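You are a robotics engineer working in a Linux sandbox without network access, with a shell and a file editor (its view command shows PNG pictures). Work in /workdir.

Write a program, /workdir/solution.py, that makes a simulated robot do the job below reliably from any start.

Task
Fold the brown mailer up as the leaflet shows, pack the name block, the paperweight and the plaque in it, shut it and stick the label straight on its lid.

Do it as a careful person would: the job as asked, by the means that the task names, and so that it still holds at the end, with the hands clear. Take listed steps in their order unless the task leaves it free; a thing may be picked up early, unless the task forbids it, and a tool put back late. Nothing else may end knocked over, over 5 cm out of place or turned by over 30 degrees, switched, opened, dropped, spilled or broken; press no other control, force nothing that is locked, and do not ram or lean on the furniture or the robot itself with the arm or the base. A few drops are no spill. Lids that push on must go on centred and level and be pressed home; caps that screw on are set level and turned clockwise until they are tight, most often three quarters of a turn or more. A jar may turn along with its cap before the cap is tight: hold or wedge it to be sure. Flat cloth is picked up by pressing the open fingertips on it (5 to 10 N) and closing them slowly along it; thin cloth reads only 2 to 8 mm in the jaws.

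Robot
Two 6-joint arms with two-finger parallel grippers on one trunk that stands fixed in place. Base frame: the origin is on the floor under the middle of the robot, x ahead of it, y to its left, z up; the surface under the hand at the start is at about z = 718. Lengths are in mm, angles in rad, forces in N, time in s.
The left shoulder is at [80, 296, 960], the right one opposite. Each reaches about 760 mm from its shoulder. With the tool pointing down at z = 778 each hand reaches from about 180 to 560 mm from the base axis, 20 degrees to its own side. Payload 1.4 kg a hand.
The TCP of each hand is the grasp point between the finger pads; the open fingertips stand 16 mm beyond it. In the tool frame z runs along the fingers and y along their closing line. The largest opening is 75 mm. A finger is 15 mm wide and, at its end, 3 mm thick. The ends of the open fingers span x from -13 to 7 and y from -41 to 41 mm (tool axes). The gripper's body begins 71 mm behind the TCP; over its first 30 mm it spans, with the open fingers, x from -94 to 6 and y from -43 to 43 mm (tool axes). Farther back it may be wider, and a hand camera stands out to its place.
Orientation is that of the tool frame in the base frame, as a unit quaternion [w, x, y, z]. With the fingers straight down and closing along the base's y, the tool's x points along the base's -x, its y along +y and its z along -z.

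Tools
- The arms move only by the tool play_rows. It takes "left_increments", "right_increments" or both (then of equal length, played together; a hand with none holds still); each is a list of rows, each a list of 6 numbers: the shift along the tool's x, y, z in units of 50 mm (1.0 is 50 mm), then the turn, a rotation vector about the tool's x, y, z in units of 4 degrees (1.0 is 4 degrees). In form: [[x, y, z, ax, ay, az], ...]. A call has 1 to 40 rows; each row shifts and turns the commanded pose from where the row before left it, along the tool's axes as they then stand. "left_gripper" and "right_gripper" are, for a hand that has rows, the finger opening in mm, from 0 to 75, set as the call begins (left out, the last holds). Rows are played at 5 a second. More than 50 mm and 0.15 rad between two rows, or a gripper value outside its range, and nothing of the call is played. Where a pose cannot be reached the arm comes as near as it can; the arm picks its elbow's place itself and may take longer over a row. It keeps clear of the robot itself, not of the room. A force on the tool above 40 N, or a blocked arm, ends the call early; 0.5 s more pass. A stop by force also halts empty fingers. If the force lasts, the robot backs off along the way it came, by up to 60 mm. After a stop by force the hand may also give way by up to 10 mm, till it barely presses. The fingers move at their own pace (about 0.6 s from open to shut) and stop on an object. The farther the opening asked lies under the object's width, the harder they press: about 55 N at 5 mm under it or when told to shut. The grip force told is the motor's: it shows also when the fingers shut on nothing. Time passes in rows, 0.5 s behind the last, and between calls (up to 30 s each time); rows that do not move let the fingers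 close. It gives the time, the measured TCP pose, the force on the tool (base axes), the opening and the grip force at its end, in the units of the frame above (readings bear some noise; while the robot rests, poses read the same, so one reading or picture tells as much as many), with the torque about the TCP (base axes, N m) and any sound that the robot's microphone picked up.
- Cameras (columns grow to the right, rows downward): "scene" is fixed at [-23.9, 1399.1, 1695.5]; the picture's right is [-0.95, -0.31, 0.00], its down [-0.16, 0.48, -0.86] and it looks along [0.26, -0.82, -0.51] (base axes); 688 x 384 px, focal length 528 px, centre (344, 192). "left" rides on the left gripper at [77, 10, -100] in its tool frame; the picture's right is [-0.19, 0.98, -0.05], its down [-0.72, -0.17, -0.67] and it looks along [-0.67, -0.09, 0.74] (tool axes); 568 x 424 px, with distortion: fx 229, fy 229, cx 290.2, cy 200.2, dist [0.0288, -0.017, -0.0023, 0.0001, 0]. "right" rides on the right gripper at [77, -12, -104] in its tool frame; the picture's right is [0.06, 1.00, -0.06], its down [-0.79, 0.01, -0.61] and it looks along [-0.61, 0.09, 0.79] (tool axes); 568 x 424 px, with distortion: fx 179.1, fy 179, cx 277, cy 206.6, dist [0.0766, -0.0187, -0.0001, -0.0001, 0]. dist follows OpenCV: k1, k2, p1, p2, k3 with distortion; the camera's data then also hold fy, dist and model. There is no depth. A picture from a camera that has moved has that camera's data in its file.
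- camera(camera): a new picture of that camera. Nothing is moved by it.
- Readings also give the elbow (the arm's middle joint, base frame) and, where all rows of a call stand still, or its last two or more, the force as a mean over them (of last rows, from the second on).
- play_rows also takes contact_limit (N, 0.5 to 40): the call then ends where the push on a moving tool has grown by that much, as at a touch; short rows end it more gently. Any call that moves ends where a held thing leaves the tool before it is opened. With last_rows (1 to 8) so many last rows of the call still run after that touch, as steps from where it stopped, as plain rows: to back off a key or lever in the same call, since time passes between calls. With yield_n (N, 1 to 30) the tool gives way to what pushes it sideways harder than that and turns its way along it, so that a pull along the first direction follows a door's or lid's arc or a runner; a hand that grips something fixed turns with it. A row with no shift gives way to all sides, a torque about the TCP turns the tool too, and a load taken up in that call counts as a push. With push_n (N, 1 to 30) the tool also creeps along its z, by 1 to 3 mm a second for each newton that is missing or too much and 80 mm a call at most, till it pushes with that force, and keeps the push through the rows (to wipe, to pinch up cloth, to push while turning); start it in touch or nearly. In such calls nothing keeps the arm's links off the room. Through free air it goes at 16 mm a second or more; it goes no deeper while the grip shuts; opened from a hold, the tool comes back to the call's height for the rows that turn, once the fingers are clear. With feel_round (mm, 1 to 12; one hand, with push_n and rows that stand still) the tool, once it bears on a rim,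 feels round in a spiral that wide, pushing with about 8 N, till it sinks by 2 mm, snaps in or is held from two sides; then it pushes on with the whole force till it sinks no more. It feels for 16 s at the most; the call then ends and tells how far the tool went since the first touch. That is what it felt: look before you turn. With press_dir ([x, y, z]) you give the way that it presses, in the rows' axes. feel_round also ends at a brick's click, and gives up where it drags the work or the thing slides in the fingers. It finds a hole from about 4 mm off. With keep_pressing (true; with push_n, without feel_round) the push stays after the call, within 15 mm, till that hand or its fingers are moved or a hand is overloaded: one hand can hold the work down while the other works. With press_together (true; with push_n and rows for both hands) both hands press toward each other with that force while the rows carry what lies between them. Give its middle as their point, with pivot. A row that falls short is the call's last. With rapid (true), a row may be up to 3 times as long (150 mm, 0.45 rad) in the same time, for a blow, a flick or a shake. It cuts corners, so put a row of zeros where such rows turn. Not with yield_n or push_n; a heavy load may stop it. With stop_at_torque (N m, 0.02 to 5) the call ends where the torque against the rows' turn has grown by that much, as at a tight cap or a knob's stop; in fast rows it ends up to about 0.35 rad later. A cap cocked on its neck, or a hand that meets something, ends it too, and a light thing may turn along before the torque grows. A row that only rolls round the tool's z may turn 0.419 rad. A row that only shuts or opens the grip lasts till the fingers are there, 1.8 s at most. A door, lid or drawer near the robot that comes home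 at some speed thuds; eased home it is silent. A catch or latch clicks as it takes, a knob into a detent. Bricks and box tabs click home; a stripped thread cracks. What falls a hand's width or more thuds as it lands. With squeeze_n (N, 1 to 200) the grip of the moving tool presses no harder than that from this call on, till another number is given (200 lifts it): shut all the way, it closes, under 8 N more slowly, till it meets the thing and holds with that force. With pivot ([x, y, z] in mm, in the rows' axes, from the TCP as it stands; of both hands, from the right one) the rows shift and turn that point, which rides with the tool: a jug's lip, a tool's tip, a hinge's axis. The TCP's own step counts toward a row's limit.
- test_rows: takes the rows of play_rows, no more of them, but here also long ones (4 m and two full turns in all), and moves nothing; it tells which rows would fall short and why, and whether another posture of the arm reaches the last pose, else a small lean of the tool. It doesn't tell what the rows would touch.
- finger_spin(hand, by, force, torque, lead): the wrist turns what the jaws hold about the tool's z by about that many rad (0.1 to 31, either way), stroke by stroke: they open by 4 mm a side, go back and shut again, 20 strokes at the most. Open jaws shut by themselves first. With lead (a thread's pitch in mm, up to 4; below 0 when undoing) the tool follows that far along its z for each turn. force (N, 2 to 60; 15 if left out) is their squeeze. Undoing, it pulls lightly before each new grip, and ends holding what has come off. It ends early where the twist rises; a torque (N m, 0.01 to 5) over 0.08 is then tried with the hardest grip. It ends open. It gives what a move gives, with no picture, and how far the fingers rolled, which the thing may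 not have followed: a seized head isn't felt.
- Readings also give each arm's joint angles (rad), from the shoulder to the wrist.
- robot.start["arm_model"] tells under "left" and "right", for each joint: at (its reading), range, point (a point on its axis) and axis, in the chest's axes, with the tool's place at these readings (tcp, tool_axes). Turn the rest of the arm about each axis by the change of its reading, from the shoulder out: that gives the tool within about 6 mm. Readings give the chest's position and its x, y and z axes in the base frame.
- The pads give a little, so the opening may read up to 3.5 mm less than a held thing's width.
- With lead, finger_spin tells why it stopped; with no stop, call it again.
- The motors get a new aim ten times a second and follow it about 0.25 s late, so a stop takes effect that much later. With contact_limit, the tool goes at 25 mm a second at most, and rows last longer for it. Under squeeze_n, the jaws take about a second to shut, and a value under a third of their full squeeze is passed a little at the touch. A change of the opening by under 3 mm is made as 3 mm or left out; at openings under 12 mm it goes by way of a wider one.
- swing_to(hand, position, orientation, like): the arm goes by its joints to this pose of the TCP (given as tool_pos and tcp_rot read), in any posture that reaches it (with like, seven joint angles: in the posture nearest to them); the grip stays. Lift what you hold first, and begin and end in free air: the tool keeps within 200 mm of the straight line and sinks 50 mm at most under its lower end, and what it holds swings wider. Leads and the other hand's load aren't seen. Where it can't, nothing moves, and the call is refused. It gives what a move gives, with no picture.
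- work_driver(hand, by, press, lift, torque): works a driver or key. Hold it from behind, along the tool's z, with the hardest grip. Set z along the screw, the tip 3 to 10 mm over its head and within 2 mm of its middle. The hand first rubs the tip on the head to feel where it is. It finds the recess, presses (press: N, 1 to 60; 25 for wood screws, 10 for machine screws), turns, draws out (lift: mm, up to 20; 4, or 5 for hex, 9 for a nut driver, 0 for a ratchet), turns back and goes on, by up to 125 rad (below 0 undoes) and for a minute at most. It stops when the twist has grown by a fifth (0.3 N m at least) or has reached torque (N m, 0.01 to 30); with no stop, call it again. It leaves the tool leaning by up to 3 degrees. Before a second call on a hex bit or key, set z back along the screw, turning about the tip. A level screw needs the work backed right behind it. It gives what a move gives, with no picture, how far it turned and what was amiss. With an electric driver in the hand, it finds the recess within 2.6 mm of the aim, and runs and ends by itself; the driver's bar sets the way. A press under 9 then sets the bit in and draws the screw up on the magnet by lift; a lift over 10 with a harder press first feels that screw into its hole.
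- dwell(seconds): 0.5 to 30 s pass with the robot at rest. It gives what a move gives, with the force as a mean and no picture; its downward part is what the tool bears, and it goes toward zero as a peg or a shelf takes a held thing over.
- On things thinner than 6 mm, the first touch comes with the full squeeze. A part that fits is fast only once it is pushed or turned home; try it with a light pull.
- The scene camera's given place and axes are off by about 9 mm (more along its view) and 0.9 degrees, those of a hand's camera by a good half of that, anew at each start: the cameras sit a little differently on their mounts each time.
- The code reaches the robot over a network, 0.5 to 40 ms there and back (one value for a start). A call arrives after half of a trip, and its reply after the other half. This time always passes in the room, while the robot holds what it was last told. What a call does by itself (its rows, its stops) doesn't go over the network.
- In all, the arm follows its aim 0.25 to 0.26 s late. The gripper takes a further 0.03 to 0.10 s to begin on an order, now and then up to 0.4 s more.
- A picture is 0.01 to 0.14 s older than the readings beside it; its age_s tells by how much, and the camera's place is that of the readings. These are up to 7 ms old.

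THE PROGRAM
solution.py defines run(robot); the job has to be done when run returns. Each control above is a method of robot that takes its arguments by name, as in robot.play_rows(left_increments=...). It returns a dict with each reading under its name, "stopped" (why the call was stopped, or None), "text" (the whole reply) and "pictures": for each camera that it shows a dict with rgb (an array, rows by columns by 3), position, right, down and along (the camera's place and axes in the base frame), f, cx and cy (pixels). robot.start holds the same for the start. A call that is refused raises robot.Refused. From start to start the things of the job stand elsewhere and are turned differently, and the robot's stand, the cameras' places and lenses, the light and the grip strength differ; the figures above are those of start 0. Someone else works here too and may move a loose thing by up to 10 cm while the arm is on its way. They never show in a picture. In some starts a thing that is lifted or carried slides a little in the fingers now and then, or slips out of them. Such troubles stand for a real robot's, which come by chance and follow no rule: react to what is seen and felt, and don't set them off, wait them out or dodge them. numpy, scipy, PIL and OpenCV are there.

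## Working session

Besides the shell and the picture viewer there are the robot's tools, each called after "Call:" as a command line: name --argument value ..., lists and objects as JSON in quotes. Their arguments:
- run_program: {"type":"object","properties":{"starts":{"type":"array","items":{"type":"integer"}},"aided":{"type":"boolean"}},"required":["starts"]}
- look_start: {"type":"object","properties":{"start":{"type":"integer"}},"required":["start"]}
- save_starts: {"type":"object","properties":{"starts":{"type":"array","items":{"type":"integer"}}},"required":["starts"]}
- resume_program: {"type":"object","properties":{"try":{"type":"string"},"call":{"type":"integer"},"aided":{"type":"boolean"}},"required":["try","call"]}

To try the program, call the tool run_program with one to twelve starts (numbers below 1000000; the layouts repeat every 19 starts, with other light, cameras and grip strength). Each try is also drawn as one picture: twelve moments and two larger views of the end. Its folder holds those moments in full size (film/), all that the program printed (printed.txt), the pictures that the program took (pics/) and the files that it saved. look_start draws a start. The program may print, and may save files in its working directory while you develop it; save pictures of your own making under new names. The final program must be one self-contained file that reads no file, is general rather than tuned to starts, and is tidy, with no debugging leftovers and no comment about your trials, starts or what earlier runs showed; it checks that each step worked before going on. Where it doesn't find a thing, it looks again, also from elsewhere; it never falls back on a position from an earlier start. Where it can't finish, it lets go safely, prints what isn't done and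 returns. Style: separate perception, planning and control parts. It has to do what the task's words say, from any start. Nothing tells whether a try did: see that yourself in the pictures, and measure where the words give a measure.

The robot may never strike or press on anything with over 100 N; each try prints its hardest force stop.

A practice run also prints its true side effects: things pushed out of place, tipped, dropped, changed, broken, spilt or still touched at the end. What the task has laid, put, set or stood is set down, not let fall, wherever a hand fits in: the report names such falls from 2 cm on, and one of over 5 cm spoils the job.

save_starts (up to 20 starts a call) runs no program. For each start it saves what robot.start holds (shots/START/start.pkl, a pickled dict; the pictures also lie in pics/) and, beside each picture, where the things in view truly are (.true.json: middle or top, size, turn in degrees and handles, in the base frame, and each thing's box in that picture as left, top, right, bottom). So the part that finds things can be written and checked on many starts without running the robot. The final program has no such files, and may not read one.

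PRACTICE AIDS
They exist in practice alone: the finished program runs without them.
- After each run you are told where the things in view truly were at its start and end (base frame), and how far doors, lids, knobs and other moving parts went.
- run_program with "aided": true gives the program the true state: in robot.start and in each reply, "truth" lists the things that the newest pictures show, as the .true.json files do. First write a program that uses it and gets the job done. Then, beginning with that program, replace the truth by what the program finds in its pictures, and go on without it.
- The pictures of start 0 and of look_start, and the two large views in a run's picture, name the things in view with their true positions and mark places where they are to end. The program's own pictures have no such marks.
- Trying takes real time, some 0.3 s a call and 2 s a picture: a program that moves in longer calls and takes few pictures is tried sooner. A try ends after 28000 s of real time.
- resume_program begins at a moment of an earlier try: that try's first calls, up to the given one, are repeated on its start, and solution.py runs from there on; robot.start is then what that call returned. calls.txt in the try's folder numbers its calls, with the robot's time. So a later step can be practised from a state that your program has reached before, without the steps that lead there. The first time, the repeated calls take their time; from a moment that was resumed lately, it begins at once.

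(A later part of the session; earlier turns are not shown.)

```bash
cd /workdir; cat src/sight.py src/belief.py src/loads.py
```

```text
from mailer import *

# ======================================================================================================
# Perception: single pictures
# ======================================================================================================


def linear(rgb):
    """Undoes, roughly, the way in which the cameras compress bright colours."""
    return -np.log(1 - (np.clip(rgb, 0, 255) + 6) / 296)


def warmth(tone):
    return tone[..., 0] - tone[..., 2]


def is_card(tone):
    return (warmth(tone) > np.interp(tone[..., 0], [-1.5, -.5], [.6, .36])) & (tone[..., 0] > -2.8)


def is_dark(tone):
    return (tone.mean(-1) < -1.3) & ~is_card(tone)


class View:
    """A hand camera's picture; a colour's tone is its logarithm relative to the table's colour."""

    def __init__(self, picture, reading):
        self.reading, self.hand = reading, reading.hand
        self.rgb = np.asarray(picture['rgb'], np.float32)
        self.focal = np.array([picture['f'], picture.get('fy', picture['f'])])
        self.centre = np.array([picture['cx'], picture['cy']])
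        self.distortion = np.array(picture.get('dist', np.zeros(5)), float)
        R = Rotation.from_matrix(np.column_stack([picture[k] for k in ('right', 'down', 'along')]))
        self.mount = inv(reading.pose) @ frame(R.as_matrix(), picture['position'])
        smooth = cv2.GaussianBlur(self.rgb, (0, 0), .8)
        self.white = linear(np.median(smooth[smooth[..., 2] >= np.percentile(smooth[..., 2], 88)], 0))
        self.tone = self.tone_of(smooth)
        self.card = np.where(is_card(self.tone), 1, np.where(is_dark(self.tone), 0, -1)).astype(np.float32)

    def tone_of(self, rgb):
        return np.log(linear(rgb) / self.white)

    def project(self, camera, points):
        local = apply(inv(camera), points)
        x, y = (local[..., i] / np.maximum(local[..., 2], 1e-3) for i in (0, 1))
        k1, k2, p1, p2, k3 = self.distortion
        r2 = np.minimum(x * x + y * y, 3.2)
        radial = 1 + r2 * (k1 + r2 * (k2 + r2 * k3))
        bent = np.stack([x * radial + 2 * p1 * x * y + p2 * (r2 + 2 * x * x),
                         y * radial + 2 * p2 * x * y + p1 * (r2 + 2 * y * y)], -1)
        return np.where(r2[..., None] < 3.2, bent * self.focal + self.centre, -1e3)

    def contains(self, pixels, border=6):
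        return ((pixels > border) & (pixels < np.array(self.rgb.shape[1::-1]) - 1 - border)).all(-1)


def sample(image, pixels, outside=0):
    """An image's values at a two-dimensional array of places (column, row)."""
    return cv2.remap(image, pixels.astype(np.float32), None, cv2.INTER_LINEAR, borderValue=(outside,) * 3)


def square_to(along, outward):
    """Unit vectors in a picture, at right angles to the first ones and on the side of the second."""
    across = unit(along)[:, ::-1] * [1, -1]
    return across * np.sign(dot(outward, across))[:, None]


def find_edges(view, pixels, normals, widths, reach, half=4):
    """Seeks along each normal for a face, a darker cut side of the given width, and a background.

    Gives the offsets tried, the misfit at each, and the tones on the near and the far side."""
    steps = np.arange(-reach - half, reach + half + .01, .5)
    line = pixels[:, None] + normals[:, None] * (steps[:, None] + widths[:, None, None] / 2)
    along = (normals[:, ::-1] * [-1, 1])[:, None]
    profile = np.mean([sample(view.rgb, line + k * along) for k in (-1, 0, 1)], 0)
    x = np.linspace(-half, half, 4 * half + 1) + widths[:, None] / 2
    face, beyond = special.ndtr(-x), special.ndtr(x - widths[:, None])
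    basis = np.stack([face + .4 * (1 - face - beyond), beyond], 1)
    windows = np.lib.stride_tricks.sliding_window_view(profile, 4 * half + 1, 1)
    colours = windows @ np.linalg.pinv(basis)[:, None]
    misfit = (((windows - colours @ basis[:, None]) ** 2).mean((2, 3)) + 2) / (windows.var(3).mean(2) + 2)
    return steps[2 * half:-2 * half], misfit, view.tone_of(colours[..., 0]), view.tone_of(colours[..., 1])


def best_edges(offsets, misfit, allowed):
    """The offset of the best allowed edge on each line, and whether it is a clear one."""
    best = np.where(allowed, misfit, 9).argmin(1)
    lines, inner = np.arange(len(best)), np.clip(best, 1, len(offsets) - 2)
    before, here, after = (misfit[lines, inner + k] for k in (-1, 0, 1))
    between = np.clip(.5 * (before - after) / np.maximum(before - 2 * here + after, 1e-9), -1, 1)
    return offsets[inner] + between / 2, (best == inner) & allowed[lines, best] & (here < .3)


def find_fingertip(view, mount, side):
    """The pixel of a finger's end, where it stands out against a bright ground."""
    sheet = grid([5], np.arange(-22, 22, .25) + side * (view.reading.gap / 2 + 1), np.arange(-12, 36, .25))
    sheet = sheet[0].swapaxes(0, 1)
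    grey = cv2.GaussianBlur(sample(view.rgb, view.project(mount, sheet)).mean(-1), (0, 0), 1)
    dark = np.percentile(grey[:40], 5)
    ground = cv2.morphologyEx(cv2.GaussianBlur(grey, (0, 0), 3), cv2.MORPH_CLOSE, np.ones((1, 101)))
    parts = ndimage.label(grey < (dark + ground) / 2)[0]
    if np.percentile(ground[60:], 10) < dark + 45 or not parts[20].any():
        return None
    finger = parts == np.bincount(parts[20][parts[20] > 0]).argmax()
    end = np.flatnonzero(finger.sum(1) >= 3).max(initial=0)
    if not 40 < end < len(grey) - 8 or not 8 < finger[end - 12].sum() < 36:
        return None
    rows = np.arange(end - 20, end - 3)
    middle = np.polyfit(rows, [sheet[row, finger[row], 1].mean() for row in rows], 1)
    return view.project(mount, np.array([5, np.polyval(middle, end), sheet[end, 0, 2]]))


def card_depth(frames, eye, points, own):
    """Where the rays to the points first meet another panel, as a share of the way (9: nowhere)."""
    to_panels = np.linalg.inv(frames)
    start = apply(to_panels, [eye])
    rays = apply(to_panels, points) - start
    share = -start[..., 2] / (rays[..., 2] + 1e-9)
    numbers = np.arange(len(NAMES))[:, None]
    hits = (share > 0) & (panel_at(start + rays * share[..., None]) == numbers) & (numbers != own)
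    return np.where(hits, share, 9).min(0)
from sight import *

# ======================================================================================================
# Perception: the errors of the arms, the mailer's place and its folds, in one Kalman filter
# ======================================================================================================

# For each arm: 6 joint offsets, 4 sags, shift and turn of its base, shift and turn of its camera.
ARM_MEAN = np.r_[np.zeros(6), .03, .15, .4, .6, np.zeros(12)]
ARM_SPREAD = np.r_[.7, 1, 1, 1.7, 1.7, 1.7, .05, .1, .2, .3, 5, 5, 5, .8, 1, .5, 4.5, 4.5, 5.5, .6, .6, .6]
JITTER_SPREAD = np.r_[.35, .35, .35, .12, .12, .12]
ARM = {'left': np.arange(16), 'right': np.arange(22, 38)}
MOUNT = {'left': np.arange(16, 22), 'right': np.arange(38, 44)}
BOX, FOLDS, JITTER, STATES = np.arange(44, 50), np.arange(50, 66), np.arange(66, 72), 72
PLACE = BOX[[0, 1, 5]]
TWIST_UNITS = np.array([1, 1, 1, DEG, DEG, DEG])
LINK_WEIGHTS = 9.8e-3 * np.array([1.3, 1, .4, .35, .7])
TABLE_HEIGHT = 720


def error_twists(hand, q):
    """How each error of an arm moves its tool."""
    T, places, joint_axes = forward(hand, q)
    masses = np.array([places[1:3].mean(0), places[2:4].mean(0), *places[4:], apply(T, [-44, 0, -110])])
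    sag = [np.cross(LINK_WEIGHTS[j - 1:] @ (masses[j - 1:] - places[j]), -Z) @ joint_axes[j]
           for j in range(1, 5)]
    joints = np.c_[np.cross(joint_axes, T[:3, 3] - places), joint_axes] * DEG
    base = np.c_[np.cross(np.eye(3), T[:3, 3] - places[0]), np.eye(3)] * DEG
    return np.vstack([joints, joints[1:5] * np.c_[sag], np.eye(3, 6), base])


Outline = namedtuple('Outline', 'panel point pixel normal width on_card')


def outline(view, camera, frames):
    """The mailer's edges as a camera should see them."""
    eye = camera[:3, 3]
    cut = EDGE_BEYOND < 0
    panel, point, normal = EDGE_PANEL[cut], EDGE_POINT[cut], EDGE_NORMAL[cut]
    facing = np.sign(dot(eye - folded(frames, panel, point), frames[panel, :3, 2]))[:, None] * Z
    point = point + HALF_CARD * facing
    pixel, ahead, beyond, below = (view.project(camera, folded(frames, panel, point + offset))
                                   for offset in (0, np.cross(Z, normal), normal, -2 * HALF_CARD * facing))
    across = square_to(ahead - pixel, beyond - pixel)
    depth = np.min([card_depth(frames, eye, folded(frames, panel, point + out * normal), panel)
                    for out in (4, 7)], 0)
    shown = view.contains(pixel) & (depth > 1.02)
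    width = np.maximum(dot(below - pixel, across), 0)
    return Outline(*(a[shown] for a in (panel, point, pixel, across, width, depth < 9)))


class Belief:
    def __init__(self):
        self.state = np.r_[ARM_MEAN, ARM_MEAN, 0, 0, TABLE_HEIGHT, np.zeros(25)]
        self.covariance = np.diag(np.r_[ARM_SPREAD, ARM_SPREAD, 50, 50, 8, .01, .01, 20, [.01] * 22] ** 2)

    def reset(self, which, value, spread):
        self.state[which] = value
        self.covariance[which, :] = self.covariance[:, which] = 0
        self.covariance[which, which] = np.square(spread)

    def doubt(self, which, spread):
        self.covariance[which, which] += np.square(spread)

    def expect_folds(self, angles):
        for name, angle in angles.items():
            self.reset([FOLDS[HINGES.index(name)]], angle, 20)

    @property
    def box(self):
        x, y, z, roll, pitch, yaw = self.state[BOX]
        return frame(rot([roll * DEG, pitch * DEG, 0]) @ turn(2, yaw * DEG), (x, y, z))

    @property
    def angles(self):
        return dict(zip(HINGES, self.state[FOLDS]))

    @property
    def table(self):
        return self.state[BOX[2]] - HALF_CARD

    def tool(self, reading):
        """Where the tool truly is."""
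        return nudged(reading.pose, self.state[ARM[reading.hand]] @ error_twists(reading.hand, reading.joints))

    def joints_for(self, hand, T):
        """The joint readings at which the tool truly is at T."""
        q = inverse(hand, T)[0]
        for _ in range(2):
            q = inverse(hand, nudged(T, -self.state[ARM[hand]] @ error_twists(hand, q)))[0]
        return q

    def joint_errors(self, hand):
        """About how far the true joint angles lie from their readings, close before the trunk."""
        q = np.array([-.5 * SIDE[hand], .5, 2.2, .3, 0, 0])
        return q - self.joints_for(hand, forward(hand, q)[0])

    def mount(self, view):
        return nudged(view.mount, self.state[MOUNT[view.hand]] * TWIST_UNITS)

    def camera(self, view):
        return nudged(self.tool(view.reading), self.state[JITTER] * TWIST_UNITS) @ self.mount(view)

    def see_fingertips(self, view):
        for side in (-1, 1):
            pixel = find_fingertip(view, self.mount(view), side)
            if pixel is None:
                continue
            tip = np.array([5.1, side * (view.reading.gap / 2 + 1.7), 15.7])
            expected = view.project(self.mount(view), tip)
            H = np.zeros((2, STATES))
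            H[:, MOUNT[view.hand]] = np.transpose([view.project(nudged(self.mount(view), step), tip) - expected
                                                   for step in np.diag(TWIST_UNITS) / 10]) * 10
            weight = np.linalg.inv(H @ self.covariance @ H.T + .25 * np.eye(2))
            if (pixel - expected) @ weight @ (pixel - expected) < 20:
                gain = self.covariance @ H.T @ weight
                self.state += gain @ (pixel - expected)
                self.covariance -= gain @ H @ self.covariance

    def sensitivity(self, view, frames, panels, points, slopes):
        """How the state moves points of the mailer in a picture, given their slopes in px/mm."""
        tool, eye = self.tool(view.reading), self.camera(view)[:3, 3]
        H = np.zeros((len(points), STATES))
        by_tool = -np.c_[slopes, np.cross(points - tool[:3, 3], slopes)]
        H[:, ARM[view.hand]] = by_tool @ error_twists(view.hand, view.reading.joints).T
        H[:, MOUNT[view.hand]] = -np.c_[slopes @ tool[:3, :3],
                                        np.cross(points - eye, slopes) @ tool[:3, :3] * DEG]
        H[:, JITTER] = by_tool * TWIST_UNITS
        H[:, BOX] = np.c_[slopes, np.cross(points - self.box[:3, 3], slopes) * DEG]
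        for i, (hinge, T) in enumerate(zip(HINGES, frames[1:])):
            levers = np.cross(points - apply(T, PANELS[hinge].hinge), slopes)
            H[:, FOLDS[i]] = MOVED_BY[panels, i] * (levers @ T[:3, :3] @ np.cross(PANELS[hinge].outward, Z)) * DEG
        return H

    def see_mailer(self, view, guess=None, reaches=(12, 6, 3, 3), least=25):
        """Fits the state to the mailer's edges in a picture. Gives the number of edges that agree."""
        self.reset(JITTER, 0, JITTER_SPREAD)
        prior, certainty = self.state.copy(), np.linalg.inv(self.covariance)
        if guess is not None:
            self.state[PLACE] = guess
        agreeing = 0
        for reach in reaches:
            edges = outline(view, self.camera(view), panel_frames(self.box, self.angles))
            agreeing = 0
            if len(edges.panel) < least:
                break
            offsets, misfit, near, far = find_edges(view, edges.pixel, edges.normal, edges.width, reach)
            allowed = (warmth(near) - warmth(far) > .2) & ~is_dark(near) & ~is_dark(far) & ~edges.on_card[:, None]
            offset, found = best_edges(offsets, misfit, allowed & (far.mean(-1) > near.mean(-1) - .9))
            if found.sum() < least:
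                break
            panels, points, normals = edges.panel[found], edges.point[found], edges.normal[found]
            targets = edges.pixel[found] + normals * offset[found, None]
            for scale in np.maximum(.7, reach * .5 * .7 ** np.arange(6)):
                camera, frames = self.camera(view), panel_frames(self.box, self.angles)
                world = folded(frames, panels, points)
                pixels = view.project(camera, world)
                errors = dot(pixels - targets, normals)
                slopes = np.transpose([dot(view.project(camera, world + axis / 10) - pixels, normals) * 10
                                       for axis in (X, Y, Z)])
                H = self.sensitivity(view, frames, panels, world, slopes)
                weighted = H.T / (.6 * (1 + (errors / scale) ** 2)) ** 2
                information = certainty + weighted @ H
                self.state -= np.linalg.solve(information, weighted @ errors + certainty @ (self.state - prior))
            agreeing = int((abs(errors) < 1).sum()) if (abs(errors) < 1).mean() > .6 else 0
        if agreeing < least:
            self.state = prior
            return 0
        self.covariance = np.linalg.inv(information)
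        self.reset(JITTER, 0, JITTER_SPREAD)
        return agreeing

    def seek_mailer(self, view, places):
        """The one of these places (x, y, yaw) at which the mailer's shape suits the picture best."""
        camera, frames = self.camera(view), panel_frames(np.eye(4), self.angles)
        panels = EDGE_PANEL[EDGE_BEYOND < 0][::3]
        beside = folded(frames, panels, (EDGE_POINT + 16 * EDGE_NORMAL)[EDGE_BEYOND < 0][::3])
        beside = beside[card_depth(frames, apply(inv(self.box), camera[:3, 3]), beside, panels) == 9]
        on = folded(frames, FACE_PANEL, FACE_POINT)[::7]
        card = cv2.GaussianBlur(view.card, (0, 0), 3)

        def share(points, some):
            return sample(card, view.project(camera, apply(level(some, self.box[2, 3]), points))).mean(1)

        places = places.reshape(-1, 3)
        scores = np.concatenate([share(on, some) - share(beside, some) / 2
                                 for some in np.array_split(places, len(places) // 2000 + 1)])
        return places[scores.argmax()], scores.max()

    def refind_mailer(self, view, reach, swing):
        best = self.state[PLACE]
        for span, turning in ((reach, swing), (reach / 4, swing / 3)):
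            steps = np.linspace(-span, span, 11)
            best, _ = self.seek_mailer(view, best + grid(steps, steps, np.linspace(-turning, turning, 7)))
        return self.see_mailer(view, best)

    def discover_mailer(self, views):
        """Finds the flat blank anywhere on the table."""
        places = grid(np.arange(160, 660, 25), np.arange(-400, 401, 25), np.arange(-180, 180, 10))
        found = [(*self.seek_mailer(view, places), view) for view in views]
        for place, _, view in sorted(found, key=lambda entry: -entry[1]):
            self.reset(PLACE, place, (60, 60, 20))
            if self.refind_mailer(view, 30, 9) > 90:
                return view
        return None
from folds import *

# ======================================================================================================
# Control: what a hand does with an item or the label, in that thing's frame or the mailer's
# ======================================================================================================

Grasp = namedtuple('Grasp', 'key width toward')
TIP_HEIGHT = 3
LABEL_SPOT = np.array([20, 0, 54.5])


def item_grasp(name, toward, camera, tilt):
    key = at((0, 0, TIP_HEIGHT + abs(tilt) / 15), across(toward, 0, camera, tilt))
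    return Grasp(key, abs(heading(toward)) @ ITEMS[name].size, toward)


def pick_up(hand, grasp):
    touching = raised(grasp.key, -TIP_HEIGHT)
    hand.reach(raised(grasp.key, 50), min(grasp.width + 28, 75))
    hand.look()
    hand.go(raised(grasp.key, 24))
    hand.look()
    touch(hand, touching, 6)
    hand.expect(hand.miss()[2] < 9, 'a finger came down on something')
    hand.go(touching, grasp.key)
    hand.grip(200, grasp.width - 8, grasp.width + 5)
    hand.go(raised(grasp.key, 25), step=12)


def set_down(hand, grasp, spot, lean):
    """With a lean, the item comes down on one edge and tips flat as the fingers open."""
    edge = spot + grasp.width / 2 * heading(grasp.toward)
    key = Key(about(edge, heading(grasp.toward + 90), lean) @ shift(*spot) @ grasp.key.pose)
    above = Key(shift(*(64 * Z + lean * heading(grasp.toward) if spot[2] else 25 * Z)) @ key.pose)
    hand.reach(above)
    hand.go(raised(key, 16), step=15)
    touch(hand, key, 4)
    hand.expect(norm(hand.miss()) < 22, 'the thing does not go down')
    hand.go(key)
    hand.release(grasp.width + 12)
    hand.go(above)


def label_key(y, z, slope, swing, camera):
    """A key at the label's near end, with a finger above it and one below."""
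    return at((0, y, z), turn(0, -slope * DEG) @ turn(2, swing * DEG) @ axes(Y, camera * X))


def peel_label(hand, swing, camera, slope):
    key = label_key(-27, -2, slope, swing, camera)
    before = Key(shift(26 * np.tan(swing * DEG), -26, 5) @ key.pose)
    hand.reach(raised(before, 30), 22)
    hand.look()
    hand.go(before, key, step=10, hold=1)
    hand.grip(200, -2, 3)
    hand.go(*(label_key(y, z, slope + z / 6, swing, camera) for y, z in ((-32, 8), (-39, 20), (-44, 40), (-44, 80))),
            step=6)


def on_lid(key):
    return Key(shift(*LABEL_SPOT) @ key.pose)


def lay_label(hand, swing, camera, slope):
    """Sets the label's far end on the lid, and lowers its near end in an arc about that."""
    arc = [on_lid(label_key(39 - 67 * np.cos(angle), 67 * np.sin(angle), slope, swing, camera))
           for angle in np.linspace(slope + 3, 5, 6) * DEG]
    hand.reach(raised(arc[0], 22))
    hand.look()
    hand.go(*arc, step=6, hold=1)


def let_label_go(hand, swing, camera, slope):
    first, *others = (on_lid(label_key(y, z, slope, swing, camera))
                      for y, z in ((-25, 12), (-32, 12), (-46, 15), (-55, 18), (-62, 30)))
    hand.go(first, gap=12, hold=3)
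    hand.go(*others, step=4)


def press_label(hand, R):
    pin(hand, LABEL_SPOT + 22 * Y, R, 7)


def smooth_label(hand, R):
    for y in (0, -27):
        key = at(LABEL_SPOT + y * Y, R)
        hand.go(raised(key, 25))
        touch(hand, key, 7)
        hand.go(key, raised(key, 25))
```

```bash
cd /workdir; cat src/things.py src/route.py src/motion.py
```

```text
from belief import *

# ======================================================================================================
# Perception: the table, the leaflet, the label feeder and the things to be packed
# ======================================================================================================


def is_plain(tone):
    return (abs(warmth(tone)) < .25) & (tone[..., 1] > -.8)


def is_bright(tone):
    return (warmth(tone) < .35) & (tone[..., 1] > -.45)


def is_drawing(tone):
    return (warmth(tone) > .2) & (tone[..., 1] < -.2) & (tone[..., 0] > -2)


def is_slate(tone):
    return (abs(warmth(tone) + .25) < .3) & (abs(tone[..., 1] + 1.6) < 1)


def is_blue(tone):
    return warmth(tone) < -.6


def is_gold(tone):
    return (tone[..., 1] - tone[..., 2] > .62) & (tone[..., 0] > tone[..., 1]) | (tone[..., 0] > .3)


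def is_brown(tone):
    red, green, blue = np.moveaxis(tone, -1, 0)
    return (red - blue > .2) & (red - green > .7 * (green - blue)) & (green < -.7) & (red > -3.1)


def corners(size, count=4):
    """The outline of a rectangle, or of a circle."""
    if count == 4:
        return np.array([(1, 1, 0), (-1, 1, 0), (-1, -1, 0), (1, -1, 0)]) * size / 2
    return np.array([heading(azimuth) for azimuth in np.arange(count) * 360 / count]) * size / 2


def rim(outline, step):
    """Points along an outline, and their outward normals."""
    samples = [(a + share * (b - a), np.cross(unit(b - a), Z)) for a, b in zip(outline, np.roll(outline, -1, 0))
               for share in np.linspace(0, 1, int(norm(b - a) / step) + 3)[1:-1]]
    return map(np.array, zip(*samples))


Item = namedtuple('Item', 'size corner_count colour')
ITEMS = {'name block': Item(np.array([86, 34, 18.]), 4, is_brown),
         'plaque': Item(np.array([50, 34, 16.]), 4, is_blue),
         'paperweight': Item(np.array([42, 42, 16.]), 20, is_gold)}
LABEL_SIZE, FEEDER_HEIGHT = np.array([60, 80, 0.]), 75
FEEDER_PATTERN = [(is_bright, grid([-20, 20], [-2, 14, 30], [FEEDER_HEIGHT])),
                  (is_slate, grid([-46, 46], [0, 25, 50], [FEEDER_HEIGHT])),
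                  (is_slate, grid([-46, 0, 46], [58, 88], [FEEDER_HEIGHT])),
                  (is_plain, grid([-40, 0, 40], [120], [FEEDER_HEIGHT]))]
LEAFLET_FACE = frame(turn(0, 55 * DEG), (0, 0, 132))
LEAFLET_PATTERN = [(colour, apply(LEAFLET_FACE, grid(np.arange(-2, 3) * 81, [height], [2])))
                   for colour, height in ((is_bright, -142), (is_drawing, -93), (is_bright, -14), (is_drawing, 44))]


def item_pattern(item):
    def is_ground(tone):
        return (is_plain(tone + 1.3) | is_card(tone)) & ~item.colour(tone)

    inner, _ = rim(corners(item.size - 14, item.corner_count), 20)
    outer, _ = rim(corners(item.size + 24, item.corner_count), 30)
    return [(item.colour, inner + item.size[2] * Z), (is_ground, outer + item.size[2] * Z / 2)]


def seek(belief, views, pattern, spots, yaws, step):
    """The place on the table where a pattern of coloured points shows best, and how well."""
    sights = [(view, belief.camera(view),
               [cv2.GaussianBlur(colour(view.tone).astype(np.float32), (0, 0), 1.2) for colour, _ in pattern])
              for view in views]

    def score(places):
        total, frames = np.zeros(len(places)), level(places, belief.table)
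        for view, camera, maps in sights:
            shares = np.ones(len(places))
            for shown, (_, points) in zip(maps, pattern):
                live = shares > 0
                if live.any():
                    pixels = view.project(camera, apply(frames[live], points.reshape(-1, 3)))
                    shares[live] *= sample(shown, pixels).mean(1)
                    shares[shares < .1] = 0
            total += shares
        return total

    places = (np.c_[spots.reshape(-1, 2), np.zeros(spots.size // 2)][:, None] + np.outer(yaws, Z)).reshape(-1, 3)
    scores = np.concatenate([score(some) for some in np.array_split(places, len(places) // 20000 + 1)])
    steps = np.linspace(-1, 1, 7)
    places = (places[scores.argsort()[-12:], None] + grid(step * steps, step * steps, 9 * steps).reshape(-1, 3))
    scores = score(places.reshape(-1, 3))
    return places.reshape(-1, 3)[scores.argmax()], scores.max()


def find_table(belief, views):
    """The corners of the part of the table top that has been seen."""
    cells = grid(np.arange(-100, 900, 8), np.arange(-800, 800, 8), [belief.table])[:, :, 0]
    seen = np.zeros(cells.shape[:2], bool)
    for view in views:
        tone = cv2.medianBlur(view.tone.astype(np.float32), 5)
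        ground = (is_plain(tone - .1) | is_card(tone) & (tone[..., 1] > -.8)).astype(np.float32)
        seen |= ndimage.binary_opening(sample(ground, view.project(belief.camera(view), cells)) > .9, iterations=3)
    parts = ndimage.label(seen)[0]
    under_mailer = parts[seen & (norm(cells - belief.box[:3, 3]) < 100)]
    return cv2.convexHull(cells[parts == np.bincount(under_mailer).argmax(), :2].astype(np.float32))[:, 0]


def fit_rim(view, camera, T, points, normals, suits, spread, reaches=(10, 5, 3)):
    """Moves a frame till a rim in it lies on edges whose two tones suit. Gives it and the share that does."""
    twist, spread = np.zeros(6), spread * TWIST_UNITS
    for reach in reaches:
        pixels, ahead, beyond = (view.project(camera, apply(nudged(T, twist * spread), points + offset))
                                 for offset in (0, np.cross(Z, normals), normals))
        across = square_to(ahead - pixels, beyond - pixels)
        offsets, misfit, near, far = find_edges(view, pixels, across, np.zeros(len(points)), reach, 3)
        offset, found = best_edges(offsets, misfit, suits(near, far) & view.contains(pixels)[:, None])

        def errors(trial):
            moved = view.project(camera, apply(nudged(T, trial * spread), points))
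            return (dot(moved - pixels, across) - offset)[found]

        twist = optimize.least_squares(lambda trial: np.r_[np.tanh(errors(trial) * 2 / reach) * reach, trial],
                                       twist).x
    return nudged(T, twist * spread), (abs(errors(twist)) < 1.3).sum() / len(points)


def measure_item(belief, view, item, place, height):
    """An item's place from its silhouette in a near picture, and the share of that which was found."""
    def suits(near, far):
        coloured = item.colour(near) & ~item.colour(far) & (far[..., 1] > -2.3)
        return (coloured | (near[..., 1] < far[..., 1] - .3)) & (norm(near - far) > .45)

    camera, (points, normals) = belief.camera(view), rim(corners(item.size, item.corner_count), 5)
    fits = []
    for swing in range(0, 180, 30):
        T = level(place + swing * Z, height)
        silhouette = points + np.outer(dot(apply(inv(T), camera[:3, 3]) - points, normals) < 0, item.size * Z)
        T, share = fit_rim(view, camera, T, silhouette, normals, suits, (10, 10, 2, .1, .1, 20))
        probes = view.project(camera, apply(T, [points + item.size * Z - 3 * normals, silhouette + 4 * normals]))
        fits.append((place_of(T), (share + item.colour(sample(view.tone, probes)).mean(1) @ [1, -1]) / 2))
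    return max(fits, key=lambda fit: fit[1])


def measure_label(belief, view, T, spread):
    """The label's frame from its edges, and the share of them that was found."""
    def suits(near, far):
        return (abs(warmth(near)) < .3) & (near[..., 2] > far[..., 2] + .3)

    return max((fit_rim(view, belief.camera(view), T @ shift(x, y, 0), *rim(corners(LABEL_SIZE), 4), suits, spread)
                for x, y in product((0, -8, 8), (0, -8, 8, -16, 16))), key=lambda fit: fit[1])


class Scene:
    """What is known of the things round the mailer."""

    def __init__(self, belief):
        self.belief = belief
        self.table = self.leaflet = self.feeder = None
        self.items, self.held, self.settled = {}, None, set()

    def over_table(self, points):
        """How far points lie inside the table's edge."""
        sides = unit(np.roll(self.table, -1, 0) - self.table)
        inward = sides[:, ::-1] * [-1, 1]
        return (points[..., :2] @ inward.T - dot(self.table, inward)).min(-1)

    def fixtures(self, with_feeder=True):
        solids = list(TRUNK)
        if self.leaflet is not None:
            face = level(self.leaflet, self.belief.table) @ LEAFLET_FACE
            solids.append(solid(face, (-225, -170, -150), (225, 170, 10)))
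        if self.feeder is not None and with_feeder:
            foot = level(self.feeder, self.belief.table)
            solids += [solid(foot, (-64, -20, -50), (64, 106, FEEDER_HEIGHT)),
                       solid(foot, (-34, -44, FEEDER_HEIGHT - 10), (34, 0, FEEDER_HEIGHT))]
        return solids

    def item_solids(self, but=None):
        return [solid(level(place, self.belief.table), ITEMS[name].size * [-.5, -.5, -2], ITEMS[name].size * [.5, .5, 1])
                for name, place in self.items.items() if name != but]

    def obstacles(self):
        if self.table is None:
            return TRUNK + [solid(np.eye(4), (-900, -900, 0), (900, 900, self.belief.table + 90))]
        return (self.fixtures() + self.item_solids(but=self.held) + panel_solids(self.belief.box, self.belief.angles)
                + [solid(np.eye(4), (-900, -900, 0), (900, 900, self.belief.table))])

    def spots(self, step):
        spots = grid(np.arange(0, 900, step), np.arange(-750, 750, step)).reshape(-1, 2)
        return spots[self.over_table(spots) > -60]

    def find_fixtures(self, views):
        self.table = find_table(self.belief, views)
        leaflet, shown = seek(self.belief, views, LEAFLET_PATTERN, self.spots(20), np.arange(-160, -19, 10), 20)
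        self.leaflet = leaflet if shown > .4 else None
        feeder, shown = seek(self.belief, views, FEEDER_PATTERN, self.spots(12), np.arange(-180, 180, 15), 12)
        self.feeder = feeder if shown > .5 else None

    def find_item(self, name, views, spots=None):
        item, spots = ITEMS[name], self.spots(8) if spots is None else spots.reshape(-1, 2)
        if self.leaflet is not None:
            x, y = ((spots - self.leaflet[:2]) @ turn(2, self.leaflet[2] * DEG)[:2, :2]).T
            spots = spots[(y < -100) | (abs(x) > 300 + .7 * y)]
        if not len(spots):
            return False
        place, shown = seek(self.belief, views, item_pattern(item), spots,
                            np.arange(0, 720 / item.corner_count, 15), 8)
        if shown > .3:
            self.items[name] = place
        return shown > .3
from things import *

# ======================================================================================================
# Planning: ways for one arm
# ======================================================================================================


def joint_distance(a, b):
    return norm((a - b) * JOINT_LEVER)


def resample(points, lengths, step):
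    """Evenly spaced points along a path whose legs have these lengths."""
    along = np.r_[0, np.cumsum(lengths)]
    stops = np.linspace(0, along[-1], int(along[-1] / step) + 2)
    return np.stack([np.interp(stops, along, column) for column in np.transpose(points)], 1)


def find_route(start, goal, room, berth):
    """Joint angles from start to goal that keep room(q) at the berth, by growing two random trees."""
    random = np.random.default_rng(0)
    at_start, at_goal = room(np.array([start, goal])) - 2

    def roomy(q):
        near_ends = np.minimum(at_start + joint_distance(q, start) / 10, at_goal + joint_distance(q, goal) / 10)
        return (room(q) >= np.minimum(berth, near_ends)).all()

    def free(a, b):
        q = np.linspace(a, b, int(joint_distance(a, b) / 10) + 2)
        return roomy(q[::5]) and roomy(q)

    def nearest(branches, q):
        return branches[joint_distance(np.array([branch[-1] for branch in branches]), q).argmin()]

    def shortened(path):
        for _ in range(40):
            i, j = np.sort(random.choice(len(path) - 1, 2, replace=False))
            a, b = (path[k] + random.random() * (path[k + 1] - path[k]) for k in (i, j))
            if free(a, b):
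                path = path[:i + 1] + [a, b] + path[j + 1:]

    if free(start, goal):
        return np.array([start, goal])
    trees = [[start]], [[goal]]
    for i in range(1500):
        aim = start + random.random() * (goal - start) + random.normal(size=6) * (60 + i / 2) / JOINT_LEVER
        aim = np.clip(aim, LIMITS[0] + .08, LIMITS[1] - .08)
        branch = nearest(trees[i % 2], aim)
        q = branch[-1] + (aim - branch[-1]) * min(1, 100 / joint_distance(aim, branch[-1]))
        if free(branch[-1], q):
            trees[i % 2].append(branch + [q])
            other = nearest(trees[1 - i % 2], q)
            if free(q, other[-1]):
                return shortened((branch + [q] + other[::-1])[::-1 if i % 2 else 1])
    return None
from route import *

# ======================================================================================================
# Control: moving the arms
# ======================================================================================================

Key = namedtuple('Key', 'pose force', defaults=[np.zeros(3)])


def placed(key, origin, mirror):
    """A key that was given in a thing's frame (or in each of many), in the robot's."""
    T = origin * [mirror, 1, 1, 1]
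    return Key(T @ key.pose * [1, mirror, 1, 1], T[..., :3, :3] @ key.force)


def between(a, b, share):
    return Key(blend(a.pose, b.pose, share), a.force + share * (b.force - a.force))


def subdivide(start, stops, step, turning):
    """Puts enough keys between the stops, each a dict by hand, for all hands to move in small steps."""
    rows = []
    for stop in stops:
        count = 1 + int(max(max(norm(key.pose[:3, 3] - start[hand].pose[:3, 3]) / step,
                                norm(rotvec(key.pose[:3, :3] @ start[hand].pose[:3, :3].T)) / turning
                                + norm(key.force - start[hand].force) / 8) for hand, key in stop.items()))
        rows += [{hand: between(start[hand], key, (i + 1) / count) for hand, key in stop.items()}
                 for i in range(count)]
        start = stop
    return rows


class Arms:
    """Takes the tools to true poses, with forces at the fingertips."""

    def __init__(self, robot, belief, obstacles):
        self.robot, self.belief = robot, belief
        self.reading = {hand: Reading(robot.start, hand) for hand in HANDS}
        self.obstacles = obstacles
        self.command, self.goal, self.lag, self.loads = {}, {}, {}, {}
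        self.clicks = 0
        for hand in HANDS:
            self.rebase(hand)

    def call(self, control, **arguments):
        try:
            reply = getattr(self.robot, control)(**arguments)
        except self.robot.Refused as refusal:
            raise Setback(f'the robot refused: {refusal}') from refusal
        self.clicks += reply['text'].count('click')
        if 'clock' in reply:
            self.reading = {hand: Reading(reply, hand) for hand in HANDS}
        return reply

    def pose(self, hand):
        return self.belief.tool(self.reading[hand])

    def balls(self, hand):
        return balls(hand, inverse(hand, self.pose(hand))[0], self.reading[hand].gap)

    def view(self, hand):
        return View(self.call('camera', camera=hand)['pictures'][hand], self.reading[hand])

    def rebase(self, hand):
        self.command[hand], self.goal[hand] = Key(self.reading[hand].pose), Key(self.pose(hand))
        self.lag[hand] = self.reading[hand].joints, np.zeros(6)

    def synchronise(self, hand):
        """Rows are relative; one absolute move makes the commanded pose exactly known."""
        T = self.command[hand].pose
        self.call('swing_to', hand=hand, position=T[:3, 3].tolist(),
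                  orientation=np.roll(Rotation.from_matrix(T[:3, :3]).as_quat(), 1).tolist())

    def order(self, hand, key):
        """The pose to command for a key, allowing for the arm's errors, softness and friction."""
        q = self.belief.joints_for(hand, key.pose)
        before, lag = self.lag[hand]
        self.lag[hand] = q, np.clip(lag + 1.5 * (q - before), -JOINT_LAG, JOINT_LAG)
        q = loaded(hand, q, key.force) + self.lag[hand][1]
        return Key(forward(hand, np.clip(q, LIMITS[0] + .01, LIMITS[1] - .01))[0])

    def play(self, stops, step=25, hold=0, **options):
        """Moves through stops, each a dict of keys by hand, and rests for some rows at the last."""
        rows = [{hand: self.order(hand, key) for hand, key in row.items()}
                for row in subdivide(self.goal, stops + stops[-1:] * hold, step, .12)]
        self.goal.update(stops[-1])
        while rows := subdivide(self.command, rows, 49, .145):
            increments = {hand + '_increments': [] for hand in rows[0]}
            for row in rows[:40]:
                for hand, key in row.items():
                    move = inv(self.command[hand].pose) @ key.pose
                    increments[hand + '_increments'].append(
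                        np.r_[move[:3, 3] / 50, rotvec(move[:3, :3]) / (4 * DEG)].tolist())
                self.command.update(row)
            reply = self.call('play_rows', **increments, **options)
            let_go = re.search(r'row (\d+).*held thing', reply['text'])
            if let_go and not any(hand in self.loads for hand in rows[0]):
                rows = rows[min(int(let_go[1]), len(rows)) - 1:]
                self.command.update(rows[0])
                for hand in rows[0]:
                    self.synchronise(hand)
            elif reply['stopped'] or 'short by' in reply['text']:
                for hand in rows[0]:
                    self.rebase(hand)
                raise Setback(f'a move ended early ({reply["stopped"] or "out of reach"})')
            else:
                rows = rows[40:]

    def travel(self, hand, T, gap=None):
        """Goes to a pose on a way that keeps the arm and its load clear of everything."""
        other_arm, solids = self.balls(OTHER[hand]), self.obstacles()
        grip = {} if gap is None else {hand + '_gripper': gap}
        if grip and gap < self.reading[hand].gap - 10:
            self.play([{hand: self.goal[hand]}], **grip)

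        def room(q):
            arm = balls(hand, q, self.reading[hand].gap if gap is None else gap)
            least = np.minimum(clearance(*arm, solids), apart(arm, other_arm) - 10)
            if hand in self.loads:
                least = np.minimum(least, clearance(apply(forward(hand, q)[0], self.loads[hand]), 0, solids))
            return least

        for berth in (20, 8):
            path = find_route(inverse(hand, self.goal[hand].pose)[0], inverse(hand, T)[0], room, berth)
            if path is not None:
                poses = forward(hand, resample(path, joint_distance(path[1:], path[:-1]), 24))[0]
                return self.play([{hand: Key(pose)} for pose in poses[1:]], 45, **grip)
        raise Setback(f'no free way for the {hand} hand')

    def park(self, hand):
        T = forward(hand, np.array([.25 * SIDE[hand], -.25, 1.85, 1.3, 0, 0]))[0]
        if not np.allclose(T, self.goal[hand].pose):
            self.travel(hand, T, 75)
```

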